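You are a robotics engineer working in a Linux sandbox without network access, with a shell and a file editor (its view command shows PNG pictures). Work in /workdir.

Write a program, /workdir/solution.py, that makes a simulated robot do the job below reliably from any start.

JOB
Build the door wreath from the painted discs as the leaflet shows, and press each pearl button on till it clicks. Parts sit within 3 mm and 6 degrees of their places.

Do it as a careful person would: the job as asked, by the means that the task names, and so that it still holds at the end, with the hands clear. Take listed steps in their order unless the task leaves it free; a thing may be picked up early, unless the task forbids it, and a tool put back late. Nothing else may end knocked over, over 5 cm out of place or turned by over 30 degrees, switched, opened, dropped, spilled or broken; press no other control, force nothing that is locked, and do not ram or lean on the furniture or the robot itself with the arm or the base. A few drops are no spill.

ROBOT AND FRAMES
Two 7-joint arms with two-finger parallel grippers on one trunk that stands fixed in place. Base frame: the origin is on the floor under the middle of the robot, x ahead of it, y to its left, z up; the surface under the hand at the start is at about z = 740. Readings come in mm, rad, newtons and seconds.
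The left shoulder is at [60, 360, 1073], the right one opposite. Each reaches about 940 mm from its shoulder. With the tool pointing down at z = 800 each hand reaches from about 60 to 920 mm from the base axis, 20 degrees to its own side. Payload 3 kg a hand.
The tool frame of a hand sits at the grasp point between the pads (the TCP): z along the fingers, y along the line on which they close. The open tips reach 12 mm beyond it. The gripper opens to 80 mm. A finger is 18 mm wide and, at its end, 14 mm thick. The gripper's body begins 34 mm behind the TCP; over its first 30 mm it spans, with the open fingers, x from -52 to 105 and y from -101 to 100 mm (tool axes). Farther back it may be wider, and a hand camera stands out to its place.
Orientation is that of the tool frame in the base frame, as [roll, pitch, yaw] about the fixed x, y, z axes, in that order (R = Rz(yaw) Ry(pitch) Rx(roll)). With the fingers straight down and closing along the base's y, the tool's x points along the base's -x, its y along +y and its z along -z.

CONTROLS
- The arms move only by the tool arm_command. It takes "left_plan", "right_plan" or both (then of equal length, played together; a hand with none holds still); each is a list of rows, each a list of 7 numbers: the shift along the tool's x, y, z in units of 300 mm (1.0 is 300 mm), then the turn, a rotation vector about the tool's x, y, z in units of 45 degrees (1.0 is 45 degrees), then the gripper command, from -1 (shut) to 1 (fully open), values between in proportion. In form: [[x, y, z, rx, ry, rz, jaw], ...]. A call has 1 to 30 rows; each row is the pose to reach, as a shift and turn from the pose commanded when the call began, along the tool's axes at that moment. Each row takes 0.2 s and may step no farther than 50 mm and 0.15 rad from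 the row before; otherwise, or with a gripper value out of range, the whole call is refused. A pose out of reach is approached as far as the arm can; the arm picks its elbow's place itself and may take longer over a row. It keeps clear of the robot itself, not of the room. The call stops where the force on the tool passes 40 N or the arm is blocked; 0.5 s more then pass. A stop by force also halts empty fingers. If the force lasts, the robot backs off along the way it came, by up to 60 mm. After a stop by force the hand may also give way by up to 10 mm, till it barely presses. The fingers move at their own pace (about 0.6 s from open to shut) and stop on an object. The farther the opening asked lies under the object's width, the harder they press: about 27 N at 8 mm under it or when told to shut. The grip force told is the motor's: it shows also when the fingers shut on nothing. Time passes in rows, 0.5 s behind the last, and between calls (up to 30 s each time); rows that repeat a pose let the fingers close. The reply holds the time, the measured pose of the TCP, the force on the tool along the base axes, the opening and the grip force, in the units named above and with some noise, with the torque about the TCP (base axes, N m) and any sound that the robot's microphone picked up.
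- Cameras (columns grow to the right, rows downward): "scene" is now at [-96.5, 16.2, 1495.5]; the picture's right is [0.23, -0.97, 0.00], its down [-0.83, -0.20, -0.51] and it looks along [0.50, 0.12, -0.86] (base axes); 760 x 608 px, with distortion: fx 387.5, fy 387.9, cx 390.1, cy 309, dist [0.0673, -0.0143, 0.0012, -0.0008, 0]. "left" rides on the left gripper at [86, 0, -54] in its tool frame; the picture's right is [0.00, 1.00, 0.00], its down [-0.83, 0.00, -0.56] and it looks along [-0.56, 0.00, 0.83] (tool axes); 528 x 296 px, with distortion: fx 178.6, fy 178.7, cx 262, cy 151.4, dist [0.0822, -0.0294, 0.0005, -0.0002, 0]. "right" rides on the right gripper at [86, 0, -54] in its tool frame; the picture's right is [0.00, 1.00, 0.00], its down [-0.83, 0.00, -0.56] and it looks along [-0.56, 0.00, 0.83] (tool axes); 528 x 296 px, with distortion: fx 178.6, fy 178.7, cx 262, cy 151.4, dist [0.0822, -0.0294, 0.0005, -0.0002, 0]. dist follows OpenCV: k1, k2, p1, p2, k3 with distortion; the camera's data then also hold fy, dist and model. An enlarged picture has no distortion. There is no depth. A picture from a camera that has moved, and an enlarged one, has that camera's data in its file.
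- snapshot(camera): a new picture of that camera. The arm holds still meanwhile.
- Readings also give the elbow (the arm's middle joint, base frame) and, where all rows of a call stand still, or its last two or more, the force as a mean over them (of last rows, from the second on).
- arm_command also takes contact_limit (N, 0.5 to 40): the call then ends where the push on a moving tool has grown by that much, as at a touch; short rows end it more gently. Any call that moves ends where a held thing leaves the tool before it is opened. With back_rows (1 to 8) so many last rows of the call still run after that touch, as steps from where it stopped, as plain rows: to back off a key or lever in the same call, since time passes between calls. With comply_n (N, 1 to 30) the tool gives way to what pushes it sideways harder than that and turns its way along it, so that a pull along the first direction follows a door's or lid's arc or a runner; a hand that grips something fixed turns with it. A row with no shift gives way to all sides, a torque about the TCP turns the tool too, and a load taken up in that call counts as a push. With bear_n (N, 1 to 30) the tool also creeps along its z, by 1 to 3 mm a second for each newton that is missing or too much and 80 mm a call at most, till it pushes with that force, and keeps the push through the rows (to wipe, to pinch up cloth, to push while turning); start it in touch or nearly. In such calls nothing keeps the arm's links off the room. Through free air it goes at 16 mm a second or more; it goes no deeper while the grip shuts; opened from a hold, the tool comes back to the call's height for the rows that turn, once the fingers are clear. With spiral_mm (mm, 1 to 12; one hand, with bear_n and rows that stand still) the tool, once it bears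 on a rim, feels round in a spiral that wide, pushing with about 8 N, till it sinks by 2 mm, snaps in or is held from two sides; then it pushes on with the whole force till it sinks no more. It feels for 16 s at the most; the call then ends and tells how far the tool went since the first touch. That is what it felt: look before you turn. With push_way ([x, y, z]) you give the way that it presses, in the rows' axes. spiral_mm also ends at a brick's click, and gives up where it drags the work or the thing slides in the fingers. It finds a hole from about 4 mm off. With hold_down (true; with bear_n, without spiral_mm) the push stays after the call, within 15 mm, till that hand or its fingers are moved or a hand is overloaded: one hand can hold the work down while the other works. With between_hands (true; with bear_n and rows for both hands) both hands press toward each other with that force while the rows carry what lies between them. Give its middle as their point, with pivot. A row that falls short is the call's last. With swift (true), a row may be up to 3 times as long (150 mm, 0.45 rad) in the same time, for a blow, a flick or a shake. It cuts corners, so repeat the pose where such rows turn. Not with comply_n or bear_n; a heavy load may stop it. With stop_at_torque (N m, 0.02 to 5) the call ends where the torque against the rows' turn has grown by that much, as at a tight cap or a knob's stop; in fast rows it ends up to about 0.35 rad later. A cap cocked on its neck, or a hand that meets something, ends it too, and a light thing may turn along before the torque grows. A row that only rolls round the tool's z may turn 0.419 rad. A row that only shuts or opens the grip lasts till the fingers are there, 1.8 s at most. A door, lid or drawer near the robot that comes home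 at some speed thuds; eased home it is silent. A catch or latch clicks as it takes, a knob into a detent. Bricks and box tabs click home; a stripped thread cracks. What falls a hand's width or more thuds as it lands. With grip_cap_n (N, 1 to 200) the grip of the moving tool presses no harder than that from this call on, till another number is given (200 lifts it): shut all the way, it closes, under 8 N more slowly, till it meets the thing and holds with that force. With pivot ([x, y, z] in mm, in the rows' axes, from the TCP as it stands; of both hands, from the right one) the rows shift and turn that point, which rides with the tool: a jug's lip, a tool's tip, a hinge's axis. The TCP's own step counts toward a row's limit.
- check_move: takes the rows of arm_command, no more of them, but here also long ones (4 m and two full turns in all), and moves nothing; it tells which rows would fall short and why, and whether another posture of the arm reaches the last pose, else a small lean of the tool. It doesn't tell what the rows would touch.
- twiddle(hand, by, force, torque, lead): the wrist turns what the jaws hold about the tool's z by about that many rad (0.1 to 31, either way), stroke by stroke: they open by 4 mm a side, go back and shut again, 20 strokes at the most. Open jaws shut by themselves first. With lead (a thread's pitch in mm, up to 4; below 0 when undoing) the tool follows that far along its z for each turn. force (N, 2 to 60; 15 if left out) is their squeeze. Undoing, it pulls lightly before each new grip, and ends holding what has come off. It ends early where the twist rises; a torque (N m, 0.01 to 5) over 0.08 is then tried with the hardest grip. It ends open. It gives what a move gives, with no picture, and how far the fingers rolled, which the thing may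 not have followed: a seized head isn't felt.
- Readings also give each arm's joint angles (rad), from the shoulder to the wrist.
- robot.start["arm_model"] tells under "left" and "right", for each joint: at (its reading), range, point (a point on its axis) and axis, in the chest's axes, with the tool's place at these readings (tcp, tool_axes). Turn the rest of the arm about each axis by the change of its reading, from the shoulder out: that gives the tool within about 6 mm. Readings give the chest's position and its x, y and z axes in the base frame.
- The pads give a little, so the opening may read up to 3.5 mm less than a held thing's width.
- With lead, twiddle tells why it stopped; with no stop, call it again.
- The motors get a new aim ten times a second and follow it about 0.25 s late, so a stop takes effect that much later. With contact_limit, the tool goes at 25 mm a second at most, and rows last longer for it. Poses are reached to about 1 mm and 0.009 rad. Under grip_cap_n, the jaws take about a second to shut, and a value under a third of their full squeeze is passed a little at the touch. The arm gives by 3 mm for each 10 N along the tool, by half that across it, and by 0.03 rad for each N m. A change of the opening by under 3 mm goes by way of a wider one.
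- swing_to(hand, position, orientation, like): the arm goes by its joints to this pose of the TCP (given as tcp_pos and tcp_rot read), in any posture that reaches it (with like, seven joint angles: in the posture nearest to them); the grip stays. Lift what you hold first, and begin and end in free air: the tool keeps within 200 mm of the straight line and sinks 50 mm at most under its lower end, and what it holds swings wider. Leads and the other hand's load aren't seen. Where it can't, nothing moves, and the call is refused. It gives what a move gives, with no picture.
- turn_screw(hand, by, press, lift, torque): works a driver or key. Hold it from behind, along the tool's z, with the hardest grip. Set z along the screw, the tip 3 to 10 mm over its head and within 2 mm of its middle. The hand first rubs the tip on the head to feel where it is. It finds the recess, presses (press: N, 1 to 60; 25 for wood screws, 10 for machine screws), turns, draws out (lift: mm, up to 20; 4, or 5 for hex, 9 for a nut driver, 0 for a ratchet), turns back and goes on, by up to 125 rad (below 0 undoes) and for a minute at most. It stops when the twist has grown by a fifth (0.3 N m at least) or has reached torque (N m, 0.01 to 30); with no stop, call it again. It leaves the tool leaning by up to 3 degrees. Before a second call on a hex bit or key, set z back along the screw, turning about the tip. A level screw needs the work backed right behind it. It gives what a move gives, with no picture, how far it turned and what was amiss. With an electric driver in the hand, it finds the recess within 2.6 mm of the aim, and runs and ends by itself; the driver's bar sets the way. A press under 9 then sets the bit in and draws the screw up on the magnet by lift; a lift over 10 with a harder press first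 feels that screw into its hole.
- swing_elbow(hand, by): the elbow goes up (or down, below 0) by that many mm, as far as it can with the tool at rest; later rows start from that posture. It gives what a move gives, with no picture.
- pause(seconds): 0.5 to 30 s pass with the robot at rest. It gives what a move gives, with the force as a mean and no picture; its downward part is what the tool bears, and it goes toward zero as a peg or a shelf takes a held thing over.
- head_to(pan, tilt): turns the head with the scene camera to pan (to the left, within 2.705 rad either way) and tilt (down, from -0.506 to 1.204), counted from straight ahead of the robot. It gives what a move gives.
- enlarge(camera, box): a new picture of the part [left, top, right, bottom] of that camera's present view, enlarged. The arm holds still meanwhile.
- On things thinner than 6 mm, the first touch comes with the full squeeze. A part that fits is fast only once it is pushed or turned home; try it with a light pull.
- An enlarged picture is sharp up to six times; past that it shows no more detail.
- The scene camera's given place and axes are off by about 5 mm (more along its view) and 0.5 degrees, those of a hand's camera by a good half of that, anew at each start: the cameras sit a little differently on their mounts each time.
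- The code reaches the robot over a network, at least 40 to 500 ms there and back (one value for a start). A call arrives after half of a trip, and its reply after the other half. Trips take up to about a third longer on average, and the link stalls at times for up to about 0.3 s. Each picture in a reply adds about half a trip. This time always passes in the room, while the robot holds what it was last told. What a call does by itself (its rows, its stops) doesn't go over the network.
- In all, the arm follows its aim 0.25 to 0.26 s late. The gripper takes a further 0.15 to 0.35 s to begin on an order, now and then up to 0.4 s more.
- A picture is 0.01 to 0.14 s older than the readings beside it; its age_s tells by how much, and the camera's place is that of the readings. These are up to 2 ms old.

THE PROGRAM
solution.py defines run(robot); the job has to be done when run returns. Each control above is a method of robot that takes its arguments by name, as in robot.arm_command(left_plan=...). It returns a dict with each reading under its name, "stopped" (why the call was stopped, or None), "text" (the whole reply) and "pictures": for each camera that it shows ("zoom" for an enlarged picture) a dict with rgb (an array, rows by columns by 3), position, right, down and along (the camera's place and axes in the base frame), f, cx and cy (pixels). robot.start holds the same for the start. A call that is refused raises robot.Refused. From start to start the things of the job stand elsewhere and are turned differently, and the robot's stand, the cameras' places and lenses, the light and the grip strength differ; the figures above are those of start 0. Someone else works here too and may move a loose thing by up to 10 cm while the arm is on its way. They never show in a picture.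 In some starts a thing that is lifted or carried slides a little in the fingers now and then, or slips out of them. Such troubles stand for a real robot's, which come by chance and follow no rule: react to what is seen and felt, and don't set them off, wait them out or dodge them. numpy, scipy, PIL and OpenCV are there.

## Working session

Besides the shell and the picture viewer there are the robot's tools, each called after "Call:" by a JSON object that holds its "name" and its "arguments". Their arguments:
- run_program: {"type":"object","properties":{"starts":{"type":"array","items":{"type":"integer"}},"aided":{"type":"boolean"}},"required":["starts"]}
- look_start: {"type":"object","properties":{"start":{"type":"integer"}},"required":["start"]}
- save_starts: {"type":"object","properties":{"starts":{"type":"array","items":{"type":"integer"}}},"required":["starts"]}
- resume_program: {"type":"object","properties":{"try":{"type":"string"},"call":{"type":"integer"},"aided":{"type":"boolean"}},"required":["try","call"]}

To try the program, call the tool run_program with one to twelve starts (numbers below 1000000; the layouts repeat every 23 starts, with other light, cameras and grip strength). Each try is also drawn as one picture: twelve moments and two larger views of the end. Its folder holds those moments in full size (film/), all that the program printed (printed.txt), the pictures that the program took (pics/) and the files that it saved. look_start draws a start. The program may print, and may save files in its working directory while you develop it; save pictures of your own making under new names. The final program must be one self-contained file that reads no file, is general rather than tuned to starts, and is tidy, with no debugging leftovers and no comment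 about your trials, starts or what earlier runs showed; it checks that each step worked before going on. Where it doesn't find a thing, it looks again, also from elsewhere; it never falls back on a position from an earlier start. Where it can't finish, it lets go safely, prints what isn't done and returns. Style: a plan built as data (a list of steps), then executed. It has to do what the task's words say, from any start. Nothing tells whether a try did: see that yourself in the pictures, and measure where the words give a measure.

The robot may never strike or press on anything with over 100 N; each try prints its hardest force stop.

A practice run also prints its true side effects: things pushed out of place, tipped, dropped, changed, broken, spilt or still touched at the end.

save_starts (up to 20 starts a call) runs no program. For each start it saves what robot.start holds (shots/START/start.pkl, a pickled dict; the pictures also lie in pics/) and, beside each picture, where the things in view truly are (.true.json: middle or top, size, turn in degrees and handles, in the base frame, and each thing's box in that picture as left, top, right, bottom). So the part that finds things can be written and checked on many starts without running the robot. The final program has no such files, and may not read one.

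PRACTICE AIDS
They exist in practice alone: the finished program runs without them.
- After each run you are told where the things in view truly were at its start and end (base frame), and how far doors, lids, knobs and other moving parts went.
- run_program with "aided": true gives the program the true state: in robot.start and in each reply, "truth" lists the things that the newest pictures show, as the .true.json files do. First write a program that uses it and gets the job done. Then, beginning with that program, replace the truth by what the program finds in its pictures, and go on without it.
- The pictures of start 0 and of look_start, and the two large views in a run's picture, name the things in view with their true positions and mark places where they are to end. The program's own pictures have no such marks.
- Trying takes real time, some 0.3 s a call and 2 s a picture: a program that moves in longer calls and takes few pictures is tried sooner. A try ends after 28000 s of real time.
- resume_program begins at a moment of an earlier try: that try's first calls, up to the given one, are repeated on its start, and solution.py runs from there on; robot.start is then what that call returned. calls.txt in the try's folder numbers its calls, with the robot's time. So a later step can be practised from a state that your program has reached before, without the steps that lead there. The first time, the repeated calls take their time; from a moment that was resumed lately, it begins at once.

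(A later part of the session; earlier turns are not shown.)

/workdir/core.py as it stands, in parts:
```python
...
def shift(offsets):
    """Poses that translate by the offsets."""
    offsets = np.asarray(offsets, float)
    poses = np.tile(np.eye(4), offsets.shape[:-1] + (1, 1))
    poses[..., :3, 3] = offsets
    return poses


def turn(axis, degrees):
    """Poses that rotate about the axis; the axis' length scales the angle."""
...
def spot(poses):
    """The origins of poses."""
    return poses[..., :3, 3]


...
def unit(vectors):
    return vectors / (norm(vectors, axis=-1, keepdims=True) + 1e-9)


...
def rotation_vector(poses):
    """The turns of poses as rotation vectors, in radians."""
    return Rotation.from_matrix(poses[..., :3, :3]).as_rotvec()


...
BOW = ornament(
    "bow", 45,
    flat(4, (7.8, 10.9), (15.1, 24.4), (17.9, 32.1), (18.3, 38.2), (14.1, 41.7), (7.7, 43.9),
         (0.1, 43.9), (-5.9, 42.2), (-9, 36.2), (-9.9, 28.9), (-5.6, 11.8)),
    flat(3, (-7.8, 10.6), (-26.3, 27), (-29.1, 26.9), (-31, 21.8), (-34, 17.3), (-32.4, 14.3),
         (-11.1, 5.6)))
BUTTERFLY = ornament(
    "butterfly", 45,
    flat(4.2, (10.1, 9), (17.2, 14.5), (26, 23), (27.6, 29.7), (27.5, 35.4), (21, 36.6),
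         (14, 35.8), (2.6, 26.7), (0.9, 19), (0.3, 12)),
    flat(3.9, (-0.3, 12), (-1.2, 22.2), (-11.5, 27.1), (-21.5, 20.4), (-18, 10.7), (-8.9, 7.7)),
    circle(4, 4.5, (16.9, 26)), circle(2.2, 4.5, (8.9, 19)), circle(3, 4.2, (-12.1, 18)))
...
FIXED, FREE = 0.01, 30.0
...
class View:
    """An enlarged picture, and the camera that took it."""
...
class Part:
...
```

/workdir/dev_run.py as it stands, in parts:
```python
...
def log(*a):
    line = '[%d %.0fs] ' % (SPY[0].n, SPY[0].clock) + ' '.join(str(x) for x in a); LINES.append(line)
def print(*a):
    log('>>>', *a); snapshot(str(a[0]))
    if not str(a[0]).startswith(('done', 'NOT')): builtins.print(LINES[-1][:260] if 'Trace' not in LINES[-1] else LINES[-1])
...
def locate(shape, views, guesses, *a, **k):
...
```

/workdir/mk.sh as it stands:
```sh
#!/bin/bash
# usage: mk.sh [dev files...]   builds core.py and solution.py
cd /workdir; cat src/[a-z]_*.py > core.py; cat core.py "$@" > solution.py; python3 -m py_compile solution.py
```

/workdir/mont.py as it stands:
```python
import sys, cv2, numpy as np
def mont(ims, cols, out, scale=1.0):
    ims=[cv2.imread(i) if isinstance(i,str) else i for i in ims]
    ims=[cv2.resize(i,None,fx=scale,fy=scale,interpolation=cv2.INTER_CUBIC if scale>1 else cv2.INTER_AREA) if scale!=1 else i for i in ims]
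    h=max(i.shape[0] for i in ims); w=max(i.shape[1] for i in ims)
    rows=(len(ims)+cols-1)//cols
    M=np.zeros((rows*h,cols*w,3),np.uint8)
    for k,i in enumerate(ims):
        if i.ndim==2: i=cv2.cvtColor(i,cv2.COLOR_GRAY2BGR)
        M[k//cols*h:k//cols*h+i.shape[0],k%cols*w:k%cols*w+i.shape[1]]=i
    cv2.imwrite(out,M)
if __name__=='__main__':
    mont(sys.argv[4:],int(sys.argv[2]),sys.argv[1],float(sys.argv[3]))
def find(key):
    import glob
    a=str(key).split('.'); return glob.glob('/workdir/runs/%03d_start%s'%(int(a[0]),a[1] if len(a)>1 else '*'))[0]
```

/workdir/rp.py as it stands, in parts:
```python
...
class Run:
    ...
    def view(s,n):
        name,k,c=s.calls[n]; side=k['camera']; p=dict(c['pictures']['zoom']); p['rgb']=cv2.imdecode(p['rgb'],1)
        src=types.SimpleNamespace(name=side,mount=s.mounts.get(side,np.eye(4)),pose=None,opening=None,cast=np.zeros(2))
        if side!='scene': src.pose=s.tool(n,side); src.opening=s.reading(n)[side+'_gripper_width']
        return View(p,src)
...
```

View /workdir/v/a.png

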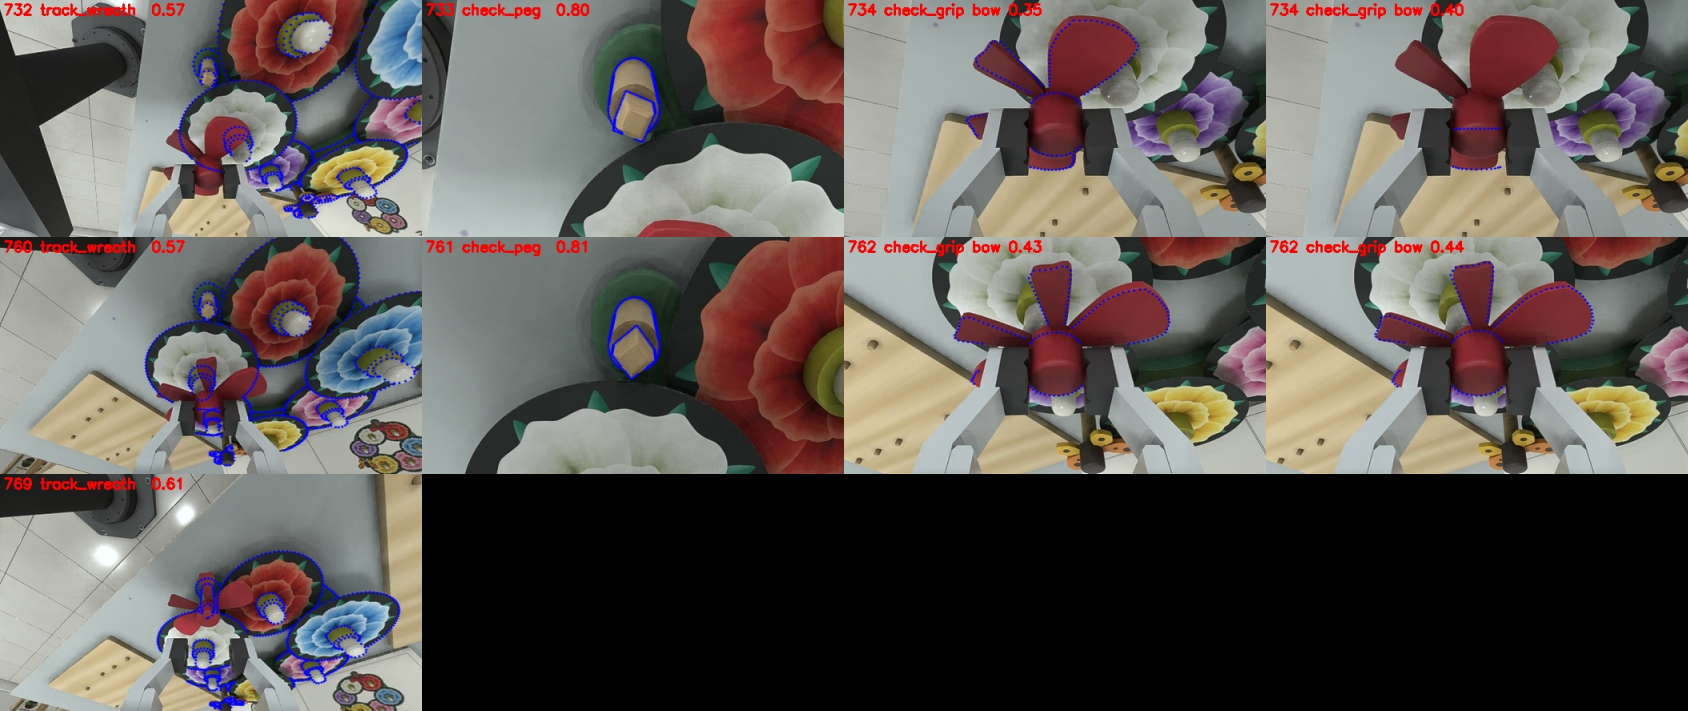

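```bash
cd /workdir; grep -H "check_grip b" runs/01[56]_start*/log.txt | cut -c1-170; cat rp.py
```

```text
runs/015_start13/log.txt:[344 700s]    check_grip blue disc was [0.  0.  9.3] moved [-0.4  0.1 -0.2] turned [-0.2  0.  -0. ] fit 0.77 w 24.3 
runs/015_start13/log.txt:[344 700s]    check_grip blue disc was [0.  0.  9.3] moved [-0.4  0.  -0.2] turned [-0.2 -0.  -0. ] fit 0.77 w 24.3 
runs/015_start13/log.txt:[519 1073s]    check_grip butterfly was [-0.   0.   8.7] moved [ 0.   0.1 -0.5] turned [-0.1  0.4  0.3] fit 0.52 w 20.1 
runs/015_start13/log.txt:[519 1073s]    check_grip butterfly was [-0.   0.   8.7] moved [ 0.7  0.2 -1.1] turned [-0.2  0.5  0.1] fit 0.55 w 20.1 
runs/015_start13/log.txt:[540 1121s]    check_grip bow was [0.4 0.  9.8] moved [-0.  -0.1 -0.5] turned [0.4 0.  0. ] fit 0.57 w 19.9 
runs/015_start13/log.txt:[540 1121s]    check_grip bow was [0.4 0.  9.8] moved [ 0.9 -0.1 -1.2] turned [ 0.2  0.3 -0.5] fit 0.56 w 19.9 
runs/015_start14/log.txt:[459 1117s]    check_grip blue disc was [-0.4  0.   8.9] moved [ 0.7 -0.2 -0.2] turned [-0.2  0.1 -0. ] fit 0.80 w 24.3 
runs/015_start14/log.txt:[459 1117s]    check_grip blue disc was [-0.4  0.   8.9] moved [ 0.8 -0.2 -0.2] turned [-0.2  0.1 -0. ] fit 0.81 w 24.3 
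runs/015_start14/log.txt:[673 1668s]    check_grip butterfly was [ 0.4 -0.  10.2] moved [ 0.  -0.  -0.2] turned [ 0.1 -0.6  0. ] fit 0.62 w 19.9 
runs/015_start14/log.txt:[673 1668s]    check_grip butterfly was [ 0.4 -0.  10.2] moved [ 1.  -0.1 -0.8] turned [ 0.2 -0.1  0.2] fit 0.63 w 19.9 
runs/015_start14/log.txt:[697 1727s]    check_grip bow was [-1.2  0.  10. ] moved [ 0.1 -0.   1.6] turned [ 0.3 -0.   7.5] fit 0.31 w 19.9 
runs/015_start14/log.txt:[697 1727s]    check_grip bow was [-1.2  0.  10. ] moved [-5.4 -0.7 -5.4] turned [  3.9  33.7 -12.6] fit 0.32 w 19.9 
runs/015_start14/log.txt:[724 1797s]    check_grip bow was [ 0.2 -0.   9.9] moved [ 0.1 -0.1 -0.7] turned [ 0.2  0.2 -0.2] fit 0.59 w 20.2 
runs/015_start14/log.txt:[724 1797s]    check_grip bow was [ 0.2 -0.   9.9] moved [ 3.1 -0.1 -2.3] turned [ 0.1  0.5 -0.4] fit 0.45 w 20.2 
runs/015_start15/log.txt:[329 644s]    check_grip blue disc was [-1.1 -0.   8.4] moved [-0.3  0.  -0.4] turned [ 0.2  0.3 -0. ] fit 0.79 w 24.2 
runs/015_start15/log.txt:[329 644s]    check_grip blue disc was [-1.1 -0.   8.4] moved [-0.3  0.  -0.3] turned [0.2 0.3 0. ] fit 0.79 w 24.2 
runs/015_start15/log.txt:[522 1073s]    check_grip butterfly was [-1.5 -0.   9.7] moved [-0.  -0.  -0.8] turned [0.1 0.3 0.6] fit 0.58 w 19.9 
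runs/015_start15/log.txt:[522 1073s]    check_grip butterfly was [-1.5 -0.   9.7] moved [ 1.7 -0.1 -2.1] turned [0.  1.1 0. ] fit 0.58 w 19.9 
runs/015_start15/log.txt:[544 1116s]    check_grip bow was [-0.6 -0.  10.6] moved [ 0.1  0.  -0.5] turned [ 0.2  0.2 -0.5] fit 0.53 w 19.8 
runs/015_start15/log.txt:[544 1116s]    check_grip bow was [-0.6 -0.  10.6] moved [-6.7  0.1 -4. ] turned [-0.5 38.1  1.5] fit 0.48 w 19.8 
runs/015_start16/log.txt:[377 798s]    check_grip blue disc was [-0.9 -0.   8.6] moved [-0.2  0.2 -0.5] turned [ 0.1  0.2 -0. ] fit 0.81 w 24.8 
runs/015_start16/log.txt:[377 798s]    check_grip blue disc was [-0.9 -0.   8.6] moved [-0.2  0.2 -0.5] turned [0.1 0.2 0. ] fit 0.81 w 24.8 
runs/015_start16/log.txt:[614 1343s]    check_grip butterfly was [-0.   0.  10.4] moved [-0.1  0.  -0.6] turned [ 0.2 -0.5  0.1] fit 0.61 w 19.8 
runs/015_start16/log.txt:[614 1343s]    check_grip butterfly was [-0.   0.  10.4] moved [-0.2  0.  -0.6] turned [ 0.2 -0.9  0. ] fit 0.61 w 19.8 
runs/015_start16/log.txt:[635 1387s]    check_grip bow was [ 0.8 -0.   8.7] moved [ 0.1  0.1 -0.4] turned [ 0.1  0.1 -0.1] fit 0.58 w 20.1 
runs/015_start16/log.txt:[635 1387s]    check_grip bow was [ 0.8 -0.   8.7] moved [ 0.6  0.1 -0.8] turned [ 0.1  0.3 -0.1] fit 0.58 w 20.1 
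runs/015_start17/log.txt:[329 695s]    check_grip blue disc was [0.3 0.  9.3] moved [-0.1 -0.2 -0.3] turned [-0.2  0.2 -0. ] fit 0.73 w 24.4 
runs/015_start17/log.txt:[329 695s]    check_grip blue disc was [0.3 0.  9.3] moved [-0.1 -0.2 -0.3] turned [-0.2  0.2  0. ] fit 0.73 w 24.4 
runs/015_start17/log.txt:[512 1133s]    check_grip butterfly was [ 0.3 -0.  10.4] moved [-0.  -0.3 -0.9] turned [0.2 0.5 0.4] fit 0.57 w 20.1 
runs/015_start17/log.txt:[512 1133s]    check_grip butterfly was [ 0.3 -0.  10.4] moved [-0.  -0.3 -1. ] turned [0.2 0.6 0.3] fit 0.56 w 20.1 
runs/015_start17/log.txt:[534 1189s]    check_grip bow was [ 0.1 -0.   9.7] moved [-0.   0.2 -0.6] turned [ 0.  -0.7  0.8] fit 0.48 w 20.4 
runs/015_start17/log.txt:[534 1189s]    check_grip bow was [ 0.1 -0.   9.7] moved [ 0.5  0.2 -1. ] turned [-0.1 -0.8  0.5] fit 0.50 w 20.4 
runs/015_start18/log.txt:[373 752s]    check_grip blue disc was [ 0.9 -0.   8.3] moved [-0.   0.4 -0.4] turned [-0.   0.1 -0. ] fit 0.82 w 24.4 
runs/015_start18/log.txt:[373 752s]    check_grip blue disc was [ 0.9 -0.   8.3] moved [-0.   0.4 -0.4] turned [0.  0.1 0. ] fit 0.82 w 24.4 
runs/015_start18/log.txt:[547 1107s]    check_grip butterfly was [-0.   0.  10.1] moved [ 0.   0.2 -1.1] turned [-0.  -0.3 -0.1] fit 0.53 w 19.8 
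runs/015_start18/log.txt:[547 1107s]    check_grip butterfly was [-0.   0.  10.1] moved [ 0.1  0.2 -1.1] turned [-0.  -0.4 -0.2] fit 0.53 w 19.8 
runs/015_start18/log.txt:[570 1163s]    check_grip bow was [-0.4 -0.  11.9] moved [ 0.   0.2 -0.6] turned [-0.2 -0.2  1.1] fit 0.45 w 20.3 
runs/015_start18/log.txt:[570 1163s]    check_grip bow was [-0.4 -0.  11.9] moved [ 1.9 -0.  -1.8] turned [-0.2 -0.8  1.2] fit 0.43 w 20.3 
runs/015_start19/log.txt:[421 992s]    check_grip blue disc was [0.4 0.  9.8] moved [-0.3  0.1 -0.3] turned [-0.   0.1 -0. ] fit 0.78 w 25.9 
runs/015_start19/log.txt:[421 992s]    check_grip blue disc was [0.4 0.  9.8] moved [-0.3  0.1 -0.3] turned [-0.   0.1 -0. ] fit 0.78 w 25.9 
runs/015_start20/log.txt:[307 637s]    check_grip blue disc was [0.7 0.  7.7] moved [-0.3  0.  -0. ] turned [ 0.1  0.2 -0. ] fit 0.73 w 24.8 
runs/015_start20/log.txt:[307 637s]    check_grip blue disc was [0.7 0.  7.7] moved [-0.3  0.   0. ] turned [ 0.1  0.2 -0. ] fit 0.73 w 24.8 
runs/015_start20/log.txt:[484 1068s]    check_grip butterfly was [ 0.3 -0.   9.7] moved [ 0.   0.3 -0.3] turned [-0.2  0.  -0.2] fit 0.60 w 20.2 
runs/015_start20/log.txt:[484 1068s]    check_grip butterfly was [ 0.3 -0.   9.7] moved [-0.   0.3 -0.2] turned [-0.2  0.  -0.2] fit 0.59 w 20.2 
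runs/015_start20/log.txt:[505 1116s]    check_grip bow was [-0.5 -0.   9.7] moved [ 0.   0.2 -0.4] turned [-0.2 -0.2  0.5] fit 0.55 w 19.8 
runs/015_start20/log.txt:[505 1116s]    check_grip bow was [-0.5 -0.   9.7] moved [ 0.6  0.3 -0.7] turned [-0.1 -0.1  0.4] fit 0.55 w 19.8 
runs/015_start21/log.txt:[416 892s]    check_grip blue disc was [ 0.4 -0.   8.5] moved [ 0.   0.  -0.4] turned [-0. -0. -0.] fit 0.81 w 24.5 
runs/015_start21/log.txt:[416 892s]    check_grip blue disc was [ 0.4 -0.   8.5] moved [ 0.   0.  -0.4] turned [-0. -0. -0.] fit 0.81 w 24.5 
runs/015_start21/log.txt:[599 1309s]    check_grip butterfly was [-0.  -0.  10.2] moved [ 0.1 -0.  -0.1] turned [ 0.2 -1.2  2.4] fit 0.60 w 19.9 
runs/015_start21/log.txt:[599 1309s]    check_grip butterfly was [-0.  -0.  10.2] moved [ 0.2  0.  -0.2] turned [ 0.3 -1.9  2.3] fit 0.61 w 19.9 
runs/015_start21/log.txt:[639 1416s]    check_grip bow was [ 0.4  0.  10.4] moved [ 0.  -0.  -0.9] turned [ 0.3 -0.3  0.6] fit 0.57 w 20.0 
runs/015_start21/log.txt:[639 1416s]    check_grip bow was [ 0.4  0.  10.4] moved [ 0.4 -0.1 -0.9] turned [ 0.4 -0.7  0.4] fit 0.56 w 20.0 
runs/015_start22/log.txt:[402 803s]    check_grip blue disc was [-0.3 -0.   9.2] moved [ 0.1  0.  -0.3] turned [ 0.   0.3 -0. ] fit 0.75 w 25.5 
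runs/015_start22/log.txt:[402 803s]    check_grip blue disc was [-0.3 -0.   9.2] moved [ 0.1  0.  -0.4] turned [ 0.   0.3 -0. ] fit 0.75 w 25.5 
runs/015_start22/log.txt:[583 1196s]    check_grip butterfly was [-1.1  0.   9.4] moved [ 0.   0.1 -0.3] turned [ 0.1  0.1 -0. ] fit 0.60 w 20.3 
runs/015_start22/log.txt:[583 1196s]    check_grip butterfly was [-1.1  0.   9.4] moved [ 0.8 -0.1 -0.9] turned [ 0.   0.4 -0. ] fit 0.61 w 20.3 
runs/015_start22/log.txt:[605 1239s]    check_grip bow was [-1.  -0.  11.2] moved [-0.   0.3 -1. ] turned [-0.4 -0.   0.9] fit 0.55 w 20.2 
runs/015_start22/log.txt:[605 1239s]    check_grip bow was [-1.  -0.  11.2] moved [-0.1  0.3 -1. ] turned [-0.4  0.   0.9] fit 0.55 w 20.2 
runs/016_start24/log.txt:[388 582s]    check_grip blue disc was [0. 0. 8.] moved [-0.3 -0.1 -0.4] turned [ 0.2 -0.   0. ] fit 0.75 w 26.2 
runs/016_start24/log.txt:[388 582s]    check_grip blue disc was [0. 0. 8.] moved [-0.3 -0.1 -0.4] turned [ 0.2 -0.  -0. ] fit 0.75 w 26.2 
runs/016_start24/log.txt:[604 935s]    check_grip butterfly was [ 0.3 -0.  10.7] moved [ 0.1 -0.1 -0.7] turned [0.1 0.1 0.3] fit 0.53 w 19.7 
runs/016_start24/log.txt:[604 935s]    check_grip butterfly was [ 0.3 -0.  10.7] moved [ 0.7 -0.1 -1. ] turned [0.1 1.4 0.2] fit 0.55 w 19.7 
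runs/016_start24/log.txt:[628 972s]    check_grip bow was [-0.1  0.   9.1] moved [-0.1  0.1 -0.9] turned [ 0.2 -0.5  1.2] fit 0.44 w 20.1 
runs/016_start24/log.txt:[628 972s]    check_grip bow was [-0.1  0.   9.1] moved [-0.1  0.1 -0.9] turned [ 0.2 -0.5  1.1] fit 0.43 w 20.1 
runs/016_start25/log.txt:[377 734s]    check_grip blue disc was [0.1 0.  8.5] moved [ 0.1  0.1 -0.1] turned [ 0.   0.1 -0. ] fit 0.84 w 26.4 
runs/016_start25/log.txt:[377 734s]    check_grip blue disc was [0.1 0.  8.5] moved [ 0.1  0.1 -0.1] turned [ 0.   0.1 -0. ] fit 0.84 w 26.4 
runs/016_start25/log.txt:[566 1108s]    check_grip butterfly was [0.1 0.  9.7] moved [-0.1  0.1 -0.9] turned [ 0.  -0.8 -0.2] fit 0.56 w 19.9 
runs/016_start25/log.txt:[566 1108s]    check_grip butterfly was [0.1 0.  9.7] moved [-0.1  0.1 -0.9] turned [ 0.  -0.9 -0.1] fit 0.56 w 19.9 
runs/016_start25/log.txt:[589 1156s]    check_grip bow was [-0.2  0.   9.5] moved [ 0.1 -0.1 -0.2] turned [ 0.3  0.1 -0.3] fit 0.55 w 20.4 
runs/016_start25/log.txt:[589 1156s]    check_grip bow was [-0.2  0.   9.5] moved [ 1.1  0.  -0.9] turned [ 0.   0.4 -0.7] fit 0.56 w 20.4 
runs/016_start26/log.txt:[330 480s]    check_grip blue disc was [-0.6  0.   8.8] moved [-0.1  0.4 -0.2] turned [-0.1  0.2  0. ] fit 0.81 w 25.3 
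runs/016_start26/log.txt:[330 480s]    check_grip blue disc was [-0.6  0.   8.8] moved [-0.1  0.4 -0.2] turned [-0.1  0.2 -0. ] fit 0.81 w 25.3 
runs/016_start26/log.txt:[506 763s]    check_grip butterfly was [-0.5 -0.   9.2] moved [ 0.   0.1 -0.5] turned [-0.1  0.1  0.1] fit 0.60 w 20.2 
runs/016_start26/log.txt:[506 763s]    check_grip butterfly was [-0.5 -0.   9.2] moved [ 1.3  0.1 -1.5] turned [-0.2  0.6  0.1] fit 0.60 w 20.2 
runs/016_start26/log.txt:[528 800s]    check_grip bow was [ 0.1 -0.   9.6] moved [-0.   0.  -0.6] turned [ 0.2  0.7 -0.4] fit 0.59 w 19.9 
runs/016_start26/log.txt:[528 800s]    check_grip bow was [ 0.1 -0.   9.6] moved [ 0.1 -0.  -0.7] turned [ 0.2  1.2 -0.4] fit 0.60 w 19.9 
runs/016_start27/log.txt:[493 681s]    check_grip blue disc was [-1.2 -0.   9.1] moved [0.4 0.2 0.1] turned [ 0.2  0.1 -0. ] fit 0.81 w 25.1 
runs/016_start27/log.txt:[493 681s]    check_grip blue disc was [-1.2 -0.   9.1] moved [0.4 0.2 0. ] turned [ 0.2  0.1 -0. ] fit 0.81 w 25.1 
runs/016_start27/log.txt:[669 966s]    check_grip butterfly was [ 0.9  0.  11.6] moved [ 0.2 -0.1  1.1] turned [-0.7 -1.3 -2.4] fit 0.34 w 19.8 
runs/016_start27/log.txt:[669 966s]    check_grip butterfly was [ 0.9  0.  11.6] moved [ 4.3 -0.  -2.7] turned [-1.3  3.8 -5.8] fit 0.54 w 19.8 
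runs/016_start27/log.txt:[678 976s]    check_grip butterfly was [ 5.2 -0.   8.9] moved [-0.1  0.1 -0.3] turned [-0.2 -0.9 -0.6] fit 0.55 w 19.8 
runs/016_start27/log.txt:[678 976s]    check_grip butterfly was [ 5.2 -0.   8.9] moved [-0.2  0.1 -0.3] turned [-0.3 -1.2 -0.7] fit 0.56 w 19.8 
runs/016_start27/log.txt:[687 986s]    check_grip butterfly was [5.  0.1 8.7] moved [-0.   0.1  0. ] turned [-0.1 -0.2 -0.2] fit 0.55 w 19.8 
runs/016_start27/log.txt:[687 986s]    check_grip butterfly was [5.  0.1 8.7] moved [-2.7  0.1  2.4] turned [-0.2 -1.4 -0.4] fit 0.57 w 19.8 
runs/016_start27/log.txt:[711 1028s]    check_grip butterfly was [ 0.3  0.  11.5] moved [-0.3  0.1 -0.8] turned [-0.1 -0.9  0.5] fit 0.57 w 19.9 
runs/016_start27/log.txt:[711 1028s]    check_grip butterfly was [ 0.3  0.  11.5] moved [ 0.1  0.2 -1.1] turned [-0.1 -0.8  0.5] fit 0.58 w 19.9 
runs/016_start27/log.txt:[734 1066s]    check_grip bow was [ 0.3 -0.   9.6] moved [-0.1 -0.   0.8] turned [-0.1 -1.  -6.9] fit 0.35 w 19.9 
runs/016_start27/log.txt:[734 1066s]    check_grip bow was [ 0.3 -0.   9.6] moved [-7.9 -0.  -2.8] turned [ 0.2 35.1 -0.9] fit 0.40 w 19.9 
runs/016_start27/log.txt:[762 1116s]    check_grip bow was [ 0.8 -0.  10.4] moved [ 0.  -0.  -0.6] turned [ 0.2 -0.1  0.1] fit 0.43 w 20.1 
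runs/016_start27/log.txt:[762 1116s]    check_grip bow was [ 0.8 -0.  10.4] moved [ 1.6  0.1 -1.4] turned [ 0.2 -1.   0. ] fit 0.44 w 20.1 
runs/016_start33/log.txt:[497 854s]    check_grip blue disc was [ 0.8 -0.   8.4] moved [-0.5 -0.1 -0. ] turned [-0.   0.1  0. ] fit 0.73 w 24.9 
runs/016_start33/log.txt:[497 854s]    check_grip blue disc was [ 0.8 -0.   8.4] moved [-0.7 -0.  -0. ] turned [ 0.   0.1 -0. ] fit 0.73 w 24.9 
runs/016_start33/log.txt:[682 1181s]    check_grip butterfly was [ 2.3  0.  11.5] moved [ 0.   0.1 -0.5] turned [-0.  -0.7  0.2] fit 0.60 w 20.0 
runs/016_start33/log.txt:[682 1181s]    check_grip butterfly was [ 2.3  0.  11.5] moved [ 0.2  0.1 -0.5] turned [-0.1 -1.1  0.2] fit 0.60 w 20.0 
runs/016_start33/log.txt:[703 1218s]    check_grip bow was [-0.5  0.  12.6] moved [ 0.2  0.1 -0.5] turned [0.1 0.  0.8] fit 0.54 w 19.8 
runs/016_start33/log.txt:[703 1218s]    check_grip bow was [-0.5  0.  12.6] moved [ 0.7  0.1 -0.7] turned [0.1 0.3 0.5] fit 0.56 w 19.8 
runs/016_start35/log.txt:[506 704s]    check_grip blue disc was [-0.5  0.   8.6] moved [-0.4 -0.2  0.1] turned [-0.   0.3  0. ] fit 0.77 w 26.0 
runs/016_start35/log.txt:[506 704s]    check_grip blue disc was [-0.5  0.   8.6] moved [-0.4 -0.2  0.2] turned [-0.   0.3 -0. ] fit 0.77 w 26.0 
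runs/016_start35/log.txt:[682 967s]    check_grip butterfly was [ 0.5  0.  10.2] moved [ 0.  -0.2 -0.3] turned [0.1 0.7 0.3] fit 0.57 w 20.3 
runs/016_start35/log.txt:[682 967s]    check_grip butterfly was [ 0.5  0.  10.2] moved [ 0.1 -0.2 -0.3] turned [0.  0.7 0.2] fit 0.57 w 20.3 
runs/016_start35/log.txt:[703 999s]    check_grip bow was [ 0.1  0.  12.6] moved [ 0.1 -0.1 -0.4] turned [-0.1  1.  -0. ] fit 0.51 w 20.2 
runs/016_start35/log.txt:[703 999s]    check_grip bow was [ 0.1  0.  12.6] moved [ 1.1  0.  -0.9] turned [-0.2 -0.6  0.2] fit 0.50 w 20.2 
runs/016_start37/log.txt:[333 494s]    check_grip blue disc was [ 0.1 -0.   8.7] moved [-0.3  0.  -0.3] turned [ 0.1  0.1 -0. ] fit 0.73 w 25.8 
runs/016_start37/log.txt:[333 494s]    check_grip blue disc was [ 0.1 -0.   8.7] moved [-0.3  0.  -0.3] turned [ 0.1  0.  -0. ] fit 0.73 w 25.8 
runs/016_start37/log.txt:[508 766s]    check_grip butterfly was [-0.6 -0.   9.3] moved [ 0.1 -0.  -0.5] turned [-0.  -1.1 -0.3] fit 0.61 w 19.8 
runs/016_start37/log.txt:[508 766s]    check_grip butterfly was [-0.6 -0.   9.3] moved [ 1.1 -0.  -1.1] turned [ 0.2 -0.3  0.3] fit 0.64 w 19.8 
runs/016_start37/log.txt:[531 805s]    check_grip bow was [-0.6 -0.  10.1] moved [ 0.1 -0.  -0.5] turned [0.1 0.1 0.3] fit 0.56 w 20.1 
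runs/016_start37/log.txt:[531 805s]    check_grip bow was [-0.6 -0.  10.1] moved [ 0.4 -0.  -0.7] turned [0.2 0.3 0.3] fit 0.58 w 20.1 
runs/016_start42/log.txt:[420 777s]    check_grip blue disc was [-0.2 -0.   9.2] moved [ 0.1  0.2 -0.7] turned [-0.1  0.1 -0. ] fit 0.77 w 25.9 
runs/016_start42/log.txt:[420 777s]    check_grip blue disc was [-0.2 -0.   9.2] moved [ 0.1  0.2 -0.7] turned [-0.1  0.1 -0. ] fit 0.77 w 25.9 
runs/016_start42/log.txt:[615 1172s]    check_grip butterfly was [0.8 0.  9.9] moved [-0.   0.1 -0.3] turned [ 0.  -0.7  0.1] fit 0.59 w 19.5 
runs/016_start42/log.txt:[615 1172s]    check_grip butterfly was [0.8 0.  9.9] moved [ 0.8  0.  -0.9] turned [ 0.  -0.3  0. ] fit 0.60 w 19.5 
runs/016_start42/log.txt:[651 1263s]    check_grip bow was [-0.  -0.   9.3] moved [ 0.1 -0.2 -0.7] turned [-0.3  0.1 -0.4] fit 0.52 w 20.4 
runs/016_start42/log.txt:[651 1263s]    check_grip bow was [-0.  -0.   9.3] moved [ 0.4 -0.2 -1. ] turned [-0.2  0.3 -0.3] fit 0.52 w 20.4 
"""Offline access to a recorded run."""
import pickle, glob, re, types, numpy as np, cv2
import core
from mont import mont, find
from core import *
np.set_printoptions(precision=2,suppress=True,linewidth=220)
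class Run:
    def __init__(s, k):
        s.dir=find(k); D=pickle.load(open(s.dir+'/rec.pkl','rb')); s.start=D['start']
        s.calls=[None]+[c for c in D['log'] if not isinstance(c[2],str)]; s.log=open(s.dir+'/log.txt').read()
        s.mounts={'scene':np.eye(4)}
        for m in re.finditer(r'calibrate (left|right) \[(.*?)\] \[(.*?)\]',s.log):
            s.mounts[m[1]]=shift(np.array(m[2].split(),float))@turn(np.array(m[3].split(),float),1)
        s.mounts.update(D.get('mounts',{})); s.fits=D.get('fits',[]); s.worlds=D.get('worlds',[])
    def reading(s,n):
        while n>0 and 'left_tcp_pos' not in s.calls[n][2]: n-=1
        return s.calls[n][2] if n else s.start
    def tool(s,n,side):
        r=s.reading(n); P=shift(r[side+'_tcp_pos']); P[:3,:3]=Rotation.from_euler('xyz',r[side+'_tcp_rot']).as_matrix(); return P
    def truth(s,n):
        t=s.calls[n][2].get('truth',[]); return t['things'] if isinstance(t,dict) else t
    def view(s,n):
        name,k,c=s.calls[n]; side=k['camera']; p=dict(c['pictures']['zoom']); p['rgb']=cv2.imdecode(p['rgb'],1)
        src=types.SimpleNamespace(name=side,mount=s.mounts.get(side,np.eye(4)),pose=None,opening=None,cast=np.zeros(2))
        if side!='scene': src.pose=s.tool(n,side); src.opening=s.reading(n)[side+'_gripper_width']
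        return View(p,src)
def draw(v,shape,pose,text='',scale=2):
    im=cv2.resize(np.ascontiguousarray(v.rgb[:,:,::-1]).astype(np.uint8),None,fx=scale,fy=scale,interpolation=cv2.INTER_CUBIC)
    for u in v.project(shape.edges(v,pose)[0]): cv2.circle(im,(int(((u[0]+.5)*scale-.5)*16),int(((u[1]+.5)*scale-.5)*16)),18,(255,60,0),-1,cv2.LINE_AA,4)
    cv2.putText(im,text,(4,18),0,.6,(0,0,255),2); return im
```

```bash
mkdir -p /tmp/w; cd /workdir; ./mk.sh dev_run.py; cat > /tmp/w/g1.py <<'E'
import sys; sys.path.insert(0,'/workdir')
from rp import *
import glob
out=[]
for d in sorted(glob.glob('/workdir/runs/01[456]_start*')):
    k='%d.%s'%(int(d.split('/')[-1][:3]),d.split('start')[1])
    try: R=Run(k)
    except Exception as e: print(k,'skip'); continue
    F=[f for f in R.fits if f[0]=='check_grip' and f[1] in('bow','butterfly')][::2]
    for f in F:
        v=R.view(f[2][0]); out.append((k,f[1],f[2][0],v.rgb.astype(np.uint8),v.focal,v.centre,v.given,v.source.mount,v.tool,v.opening,f[3]))
pickle.dump(out,open('/tmp/w/orn.pkl','wb')); print(len(out))
E
python3 /tmp/w/g1.py
cat > /tmp/w/g2.py <<'E'
import sys; sys.path.insert(0,'/workdir')
from rp import *
def load():
    for k,nm,n,rgb,f,c,given,mount,tool,op,guess in pickle.load(open('/tmp/w/orn.pkl','rb')):
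        src=types.SimpleNamespace(name='h',mount=mount,pose=tool,opening=op,cast=np.zeros(2))
        v=View(dict(rgb=rgb,f=f,cx=c[0],cy=c[1],position=spot(given),right=given[:3,0],down=given[:3,1],along=given[:3,2]),src)
        yield k,n,BOW if nm=='bow' else BUTTERFLY,v,tool,guess
if __name__=='__main__':
  for k,n,kind,v,tool,guess in load():
    part=Part(kind,inv(tool)@guess); s='%6s %4d %-9s'%(k,n,kind.name)
    for step in (1,1.7):
        closing = tool[:3, 1]
        down = unit(closing * closing[2] - Z)
        axes, spin = np.column_stack([np.cross(down, closing), down, closing]), FREE
        slid = shift(np.outer((0, 2, 4, 7), down)) @ tool @ part.pose
        pose, fit = locate(kind.shape, [v], slid, 0, step, (0.35, 3, 0.3, 0.5, spin, 1.5), axes)
        swung = shift(part.middle) @ turn(Y, np.array([0, -5, 5, -10, 10, -20, 20, -35, 35])) @ shift(-part.middle)
        other, of = locate(kind.shape, [v], tool @ swung @ part.pose, 8, step, (1, 1, 0.3, 0.5, spin, 5), axes)
        for p,ft in ((pose,fit),(other,of)):
            b=Part(kind,inv(tool)@p); r=np.degrees(rotation_vector(b.pose@inv(part.pose))); m=b.middle-part.middle
            s+=' | %.2f x%5.1f z%5.1f ry%5.1f rz%5.1f'%(ft,m[0],m[2],r[1],r[2])
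    if kind is BOW or abs(r[2])>2: print(s)
E
python3 /tmp/w/g2.py
```

```text
14.1 skip
14.10 skip
15.12 skip
43
  14.2  852 bow       | 0.60 x  0.1 z -0.5 ry  0.2 rz -0.7 | 0.50 x  1.7 z -1.2 ry  0.1 rz -0.6 | 0.71 x  0.1 z -0.5 ry  0.2 rz -0.8 | 0.69 x -0.6 z -0.0 ry -0.0 rz -0.8
 14.23  985 bow       | 0.52 x  0.3 z -0.4 ry  0.7 rz  0.6 | 0.52 x  0.8 z -0.7 ry  1.1 rz  0.5 | 0.63 x  0.3 z -0.4 ry  0.9 rz  0.5 | 0.63 x  0.9 z -0.8 ry  1.5 rz  0.3
 15.13  540 bow       | 0.57 x  0.1 z -0.8 ry  0.0 rz -0.0 | 0.58 x  0.3 z -1.0 ry  0.2 rz -0.1 | 0.68 x  0.1 z -0.9 ry  0.1 rz -0.0 | 0.68 x  0.2 z -0.9 ry  0.0 rz  0.0
 15.14  697 bow       | 0.32 x  0.0 z  1.7 ry  0.5 rz  7.2 | 0.36 x  1.4 z -0.2 ry-11.3 rz  4.9 | 0.63 x -0.0 z -0.2 ry  0.3 rz  9.7 | 0.57 x -6.9 z -5.6 ry 38.3 rz-23.4
 15.14  724 bow       | 0.56 x  0.2 z -0.6 ry  0.3 rz  0.0 | 0.42 x  3.1 z -2.0 ry  0.4 rz  0.2 | 0.66 x  0.3 z -0.6 ry  0.2 rz -0.0 | 0.67 x  0.7 z -0.8 ry  0.2 rz -0.1
 15.15  544 bow       | 0.51 x  0.0 z -0.1 ry  0.2 rz  0.1 | 0.41 x  2.5 z -1.3 ry -0.1 rz  0.7 | 0.63 x  0.1 z -0.1 ry  0.1 rz  0.2 | 0.57 x  0.6 z  0.1 ry -0.5 rz  0.9
 15.16  635 bow       | 0.55 x -0.0 z -0.0 ry  0.3 rz -0.2 | 0.48 x  3.9 z -2.3 ry  0.5 rz  0.1 | 0.67 x  0.1 z -0.1 ry  0.2 rz -0.2 | 0.68 x  0.6 z -0.2 ry  0.0 rz -0.1
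 15.17  534 bow       | 0.38 x  0.0 z -0.5 ry -0.1 rz  1.7 | 0.40 x  1.3 z -1.4 ry  0.1 rz  1.5 | 0.56 x -0.1 z -0.5 ry -0.7 rz  1.1 | 0.55 x  2.4 z -2.2 ry  1.3 rz  1.4
 15.18  570 bow       | 0.35 x  0.1 z -0.9 ry -0.0 rz  1.6 | 0.42 x -0.8 z -0.2 ry -7.3 rz  1.2 | 0.52 x -0.1 z -0.8 ry -0.4 rz  0.8 | 0.52 x -1.0 z -0.3 ry -1.5 rz  1.0
 15.20  505 bow       | 0.55 x  0.0 z -0.4 ry -0.0 rz  0.7 | 0.55 x  0.1 z -0.4 ry -0.2 rz  0.8 | 0.67 x  0.0 z -0.4 ry  0.1 rz  0.5 | 0.67 x  0.1 z -0.4 ry  0.0 rz  0.5
 15.21  599 butterfly | 0.53 x  0.1 z  0.5 ry -1.6 rz  2.4 | 0.62 x  0.9 z -0.1 ry -1.9 rz  2.2 | 0.63 x  0.2 z  0.4 ry -1.8 rz  2.5 | 0.70 x  1.6 z -0.6 ry -1.2 rz  2.7
 15.21  639 bow       | 0.53 x -0.1 z -1.4 ry -0.4 rz  0.1 | 0.53 x -0.0 z -1.3 ry -0.6 rz  0.0 | 0.62 x -0.1 z -1.3 ry -0.5 rz  0.2 | 0.62 x -0.3 z -1.0 ry -0.7 rz  0.1
 15.22  605 bow       | 0.54 x -0.1 z -1.2 ry  0.1 rz  1.0 | 0.55 x -0.3 z -1.1 ry  0.1 rz  1.0 | 0.65 x -0.2 z -1.1 ry  0.3 rz  0.8 | 0.65 x -0.2 z -1.1 ry  0.2 rz  0.8
 16.24  628 bow       | 0.43 x  0.0 z -0.8 ry -0.5 rz  1.4 | 0.43 x  0.4 z -0.9 ry -0.9 rz  1.2 | 0.54 x  0.0 z -0.7 ry -0.6 rz  1.3 | 0.54 x  0.1 z -0.7 ry -1.2 rz  1.8
 16.25  589 bow       | 0.52 x -0.0 z -0.1 ry  0.1 rz  0.0 | 0.53 x  1.3 z -1.1 ry  0.4 rz -0.0 | 0.65 x  0.0 z -0.2 ry  0.1 rz -0.0 | 0.66 x  1.0 z -0.8 ry  0.2 rz -0.0
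 16.26  528 bow       | 0.55 x -0.2 z -0.8 ry  0.4 rz -0.5 | 0.59 x -0.5 z -0.6 ry  0.9 rz -0.3 | 0.65 x -0.3 z -0.8 ry  0.3 rz -0.3 | 0.63 x  0.2 z -1.1 ry -0.6 rz -0.2
 16.27  669 butterfly | 0.34 x  0.4 z  1.8 ry -1.1 rz -2.6 | 0.39 x  5.6 z -6.5 ry 35.6 rz-10.3 | 0.63 x  0.3 z  0.7 ry -0.3 rz -8.4 | 0.66 x  5.2 z -3.2 ry  2.9 rz -7.0
 16.27  734 bow       | 0.29 x  0.0 z  0.6 ry -0.5 rz -4.4 | 0.39 x -6.6 z -2.8 ry 37.8 rz -4.6 | 0.65 x  0.1 z  0.3 ry  0.1 rz -8.8 | 0.48 x -5.7 z -2.8 ry 40.9 rz -6.6
 16.27  762 bow       | 0.44 x  0.0 z -0.3 ry  0.0 rz  0.8 | 0.45 x  1.9 z -1.1 ry -1.1 rz  0.2 | 0.57 x  0.2 z -0.2 ry -0.2 rz  0.3 | 0.62 x  1.7 z -1.0 ry -1.1 rz  0.1
 16.33  703 bow       | 0.49 x  0.2 z -0.1 ry -0.4 rz  1.1 | 0.55 x  1.3 z -0.7 ry  0.5 rz  0.5 | 0.63 x  0.5 z -0.2 ry -0.1 rz  0.6 | 0.63 x  1.3 z -0.7 ry  0.3 rz  0.4
 16.35  703 bow       | 0.50 x  0.1 z -0.2 ry  0.9 rz  0.3 | 0.51 x  0.3 z -0.2 ry  2.5 rz  0.4 | 0.62 x  0.2 z -0.2 ry  1.4 rz -0.0 | 0.61 x  1.1 z -0.6 ry -0.9 rz -0.0
 16.37  531 bow       | 0.53 x -0.0 z -0.6 ry  0.3 rz  0.4 | 0.55 x -0.1 z -0.6 ry  0.4 rz  0.4 | 0.67 x -0.1 z -0.7 ry  0.2 rz  0.3 | 0.67 x  0.0 z -0.8 ry  0.2 rz  0.3
 16.42  651 bow       | 0.46 x -0.1 z -0.8 ry  0.1 rz  0.5 | 0.47 x  0.6 z -1.3 ry  0.9 rz  0.3 | 0.61 x  0.0 z -0.8 ry  0.2 rz -0.0 | 0.51 x  1.1 z -1.3 ry -3.9 rz  0.6
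```

```bash
cd /workdir; python3 - <<'E'
import re,glob,collections,numpy as np
D=collections.defaultdict(list)
for f in glob.glob('runs/01[56]_start*/log.txt'):
    prev=None
    for l in open(f):
        m=re.search(r'\]\s+(seat_gap|confirm|check_peg|track_wreath|check_grip|measure) (\w*) ?(\w*).*fit ([\d.]+)',l)
        if m:
            nm=m[2] if m[3]!='disc' else 'disc'
            if m[1] in('check_peg','track_wreath'): nm=''
            if m[1]=='check_grip':
                if prev is None: prev=float(m[4]); continue
                D[m[1],nm].append(max(prev,float(m[4]))); prev=None
            else: D[m[1],nm].append(float(m[4]))
for k in sorted(D): a=np.sort(D[k]); print(k,len(a),a[:7],'median',np.median(a))
E
```

```text
('check_grip', 'bow') 19 [0.32 0.4  0.44 0.44 0.45 0.5  0.51] median 0.55
('check_grip', 'butterfly') 20 [0.53 0.54 0.55 0.55 0.56 0.56 0.57] median 0.58
('check_grip', 'disc') 109 [0.67 0.67 0.67 0.69 0.69 0.71 0.71] median 0.78
('check_grip', 'pearl') 107 [0.61 0.65 0.66 0.67 0.67 0.67 0.67] median 0.75
('check_grip', 'short') 57 [0.64 0.7  0.7  0.71 0.71 0.71 0.72] median 0.76
('check_grip', 'tall') 55 [0.45 0.7  0.7  0.73 0.74 0.74 0.75] median 0.78
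('check_peg', '') 367 [0.47 0.48 0.51 0.51 0.51 0.52 0.52] median 0.77
('confirm', 'bow') 21 [0.58 0.59 0.61 0.63 0.63 0.63 0.64] median 0.64
('confirm', 'butterfly') 18 [0.55 0.56 0.57 0.57 0.58 0.59 0.59] median 0.595
('confirm', 'disc') 110 [0.67 0.68 0.7  0.71 0.72 0.72 0.73] median 0.84
('confirm', 'pearl') 106 [0.67 0.68 0.69 0.69 0.71 0.71 0.72] median 0.84
('confirm', 'short') 58 [0.07 0.63 0.63 0.65 0.65 0.65 0.65] median 0.705
('confirm', 'tall') 68 [0.59 0.6  0.61 0.61 0.61 0.62 0.62] median 0.69
('measure', 'bow') 22 [0.68 0.7  0.7  0.7  0.71 0.71 0.72] median 0.73
('measure', 'butterfly') 20 [0.69 0.71 0.71 0.71 0.72 0.73 0.73] median 0.75
('measure', 'disc') 145 [0.24 0.25 0.46 0.76 0.77 0.78 0.78] median 0.87
('measure', 'pearl') 186 [0.   0.   0.   0.02 0.07 0.12 0.16] median 0.79
('measure', 'short') 69 [0.   0.   0.61 0.62 0.65 0.66 0.66] median 0.74
('measure', 'tall') 87 [0.59 0.62 0.63 0.64 0.65 0.65 0.66] median 0.75
('seat_gap', 'bow') 17 [0.46 0.49 0.49 0.49 0.53 0.53 0.54] median 0.55
('seat_gap', 'butterfly') 17 [0.54 0.55 0.56 0.57 0.58 0.58 0.59] median 0.59
('seat_gap', 'disc') 108 [0.59 0.66 0.66 0.66 0.66 0.67 0.67] median 0.75
('seat_gap', 'pearl') 102 [0.61 0.64 0.69 0.7  0.71 0.74 0.74] median 0.84
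('seat_gap', 'short') 57 [0.48 0.52 0.53 0.53 0.54 0.54 0.55] median 0.59
('seat_gap', 'tall') 55 [0.43 0.47 0.48 0.49 0.5  0.5  0.5 ] median 0.56
('track_wreath', '') 395 [0.37 0.38 0.4  0.4  0.4  0.4  0.41] median 0.56
```

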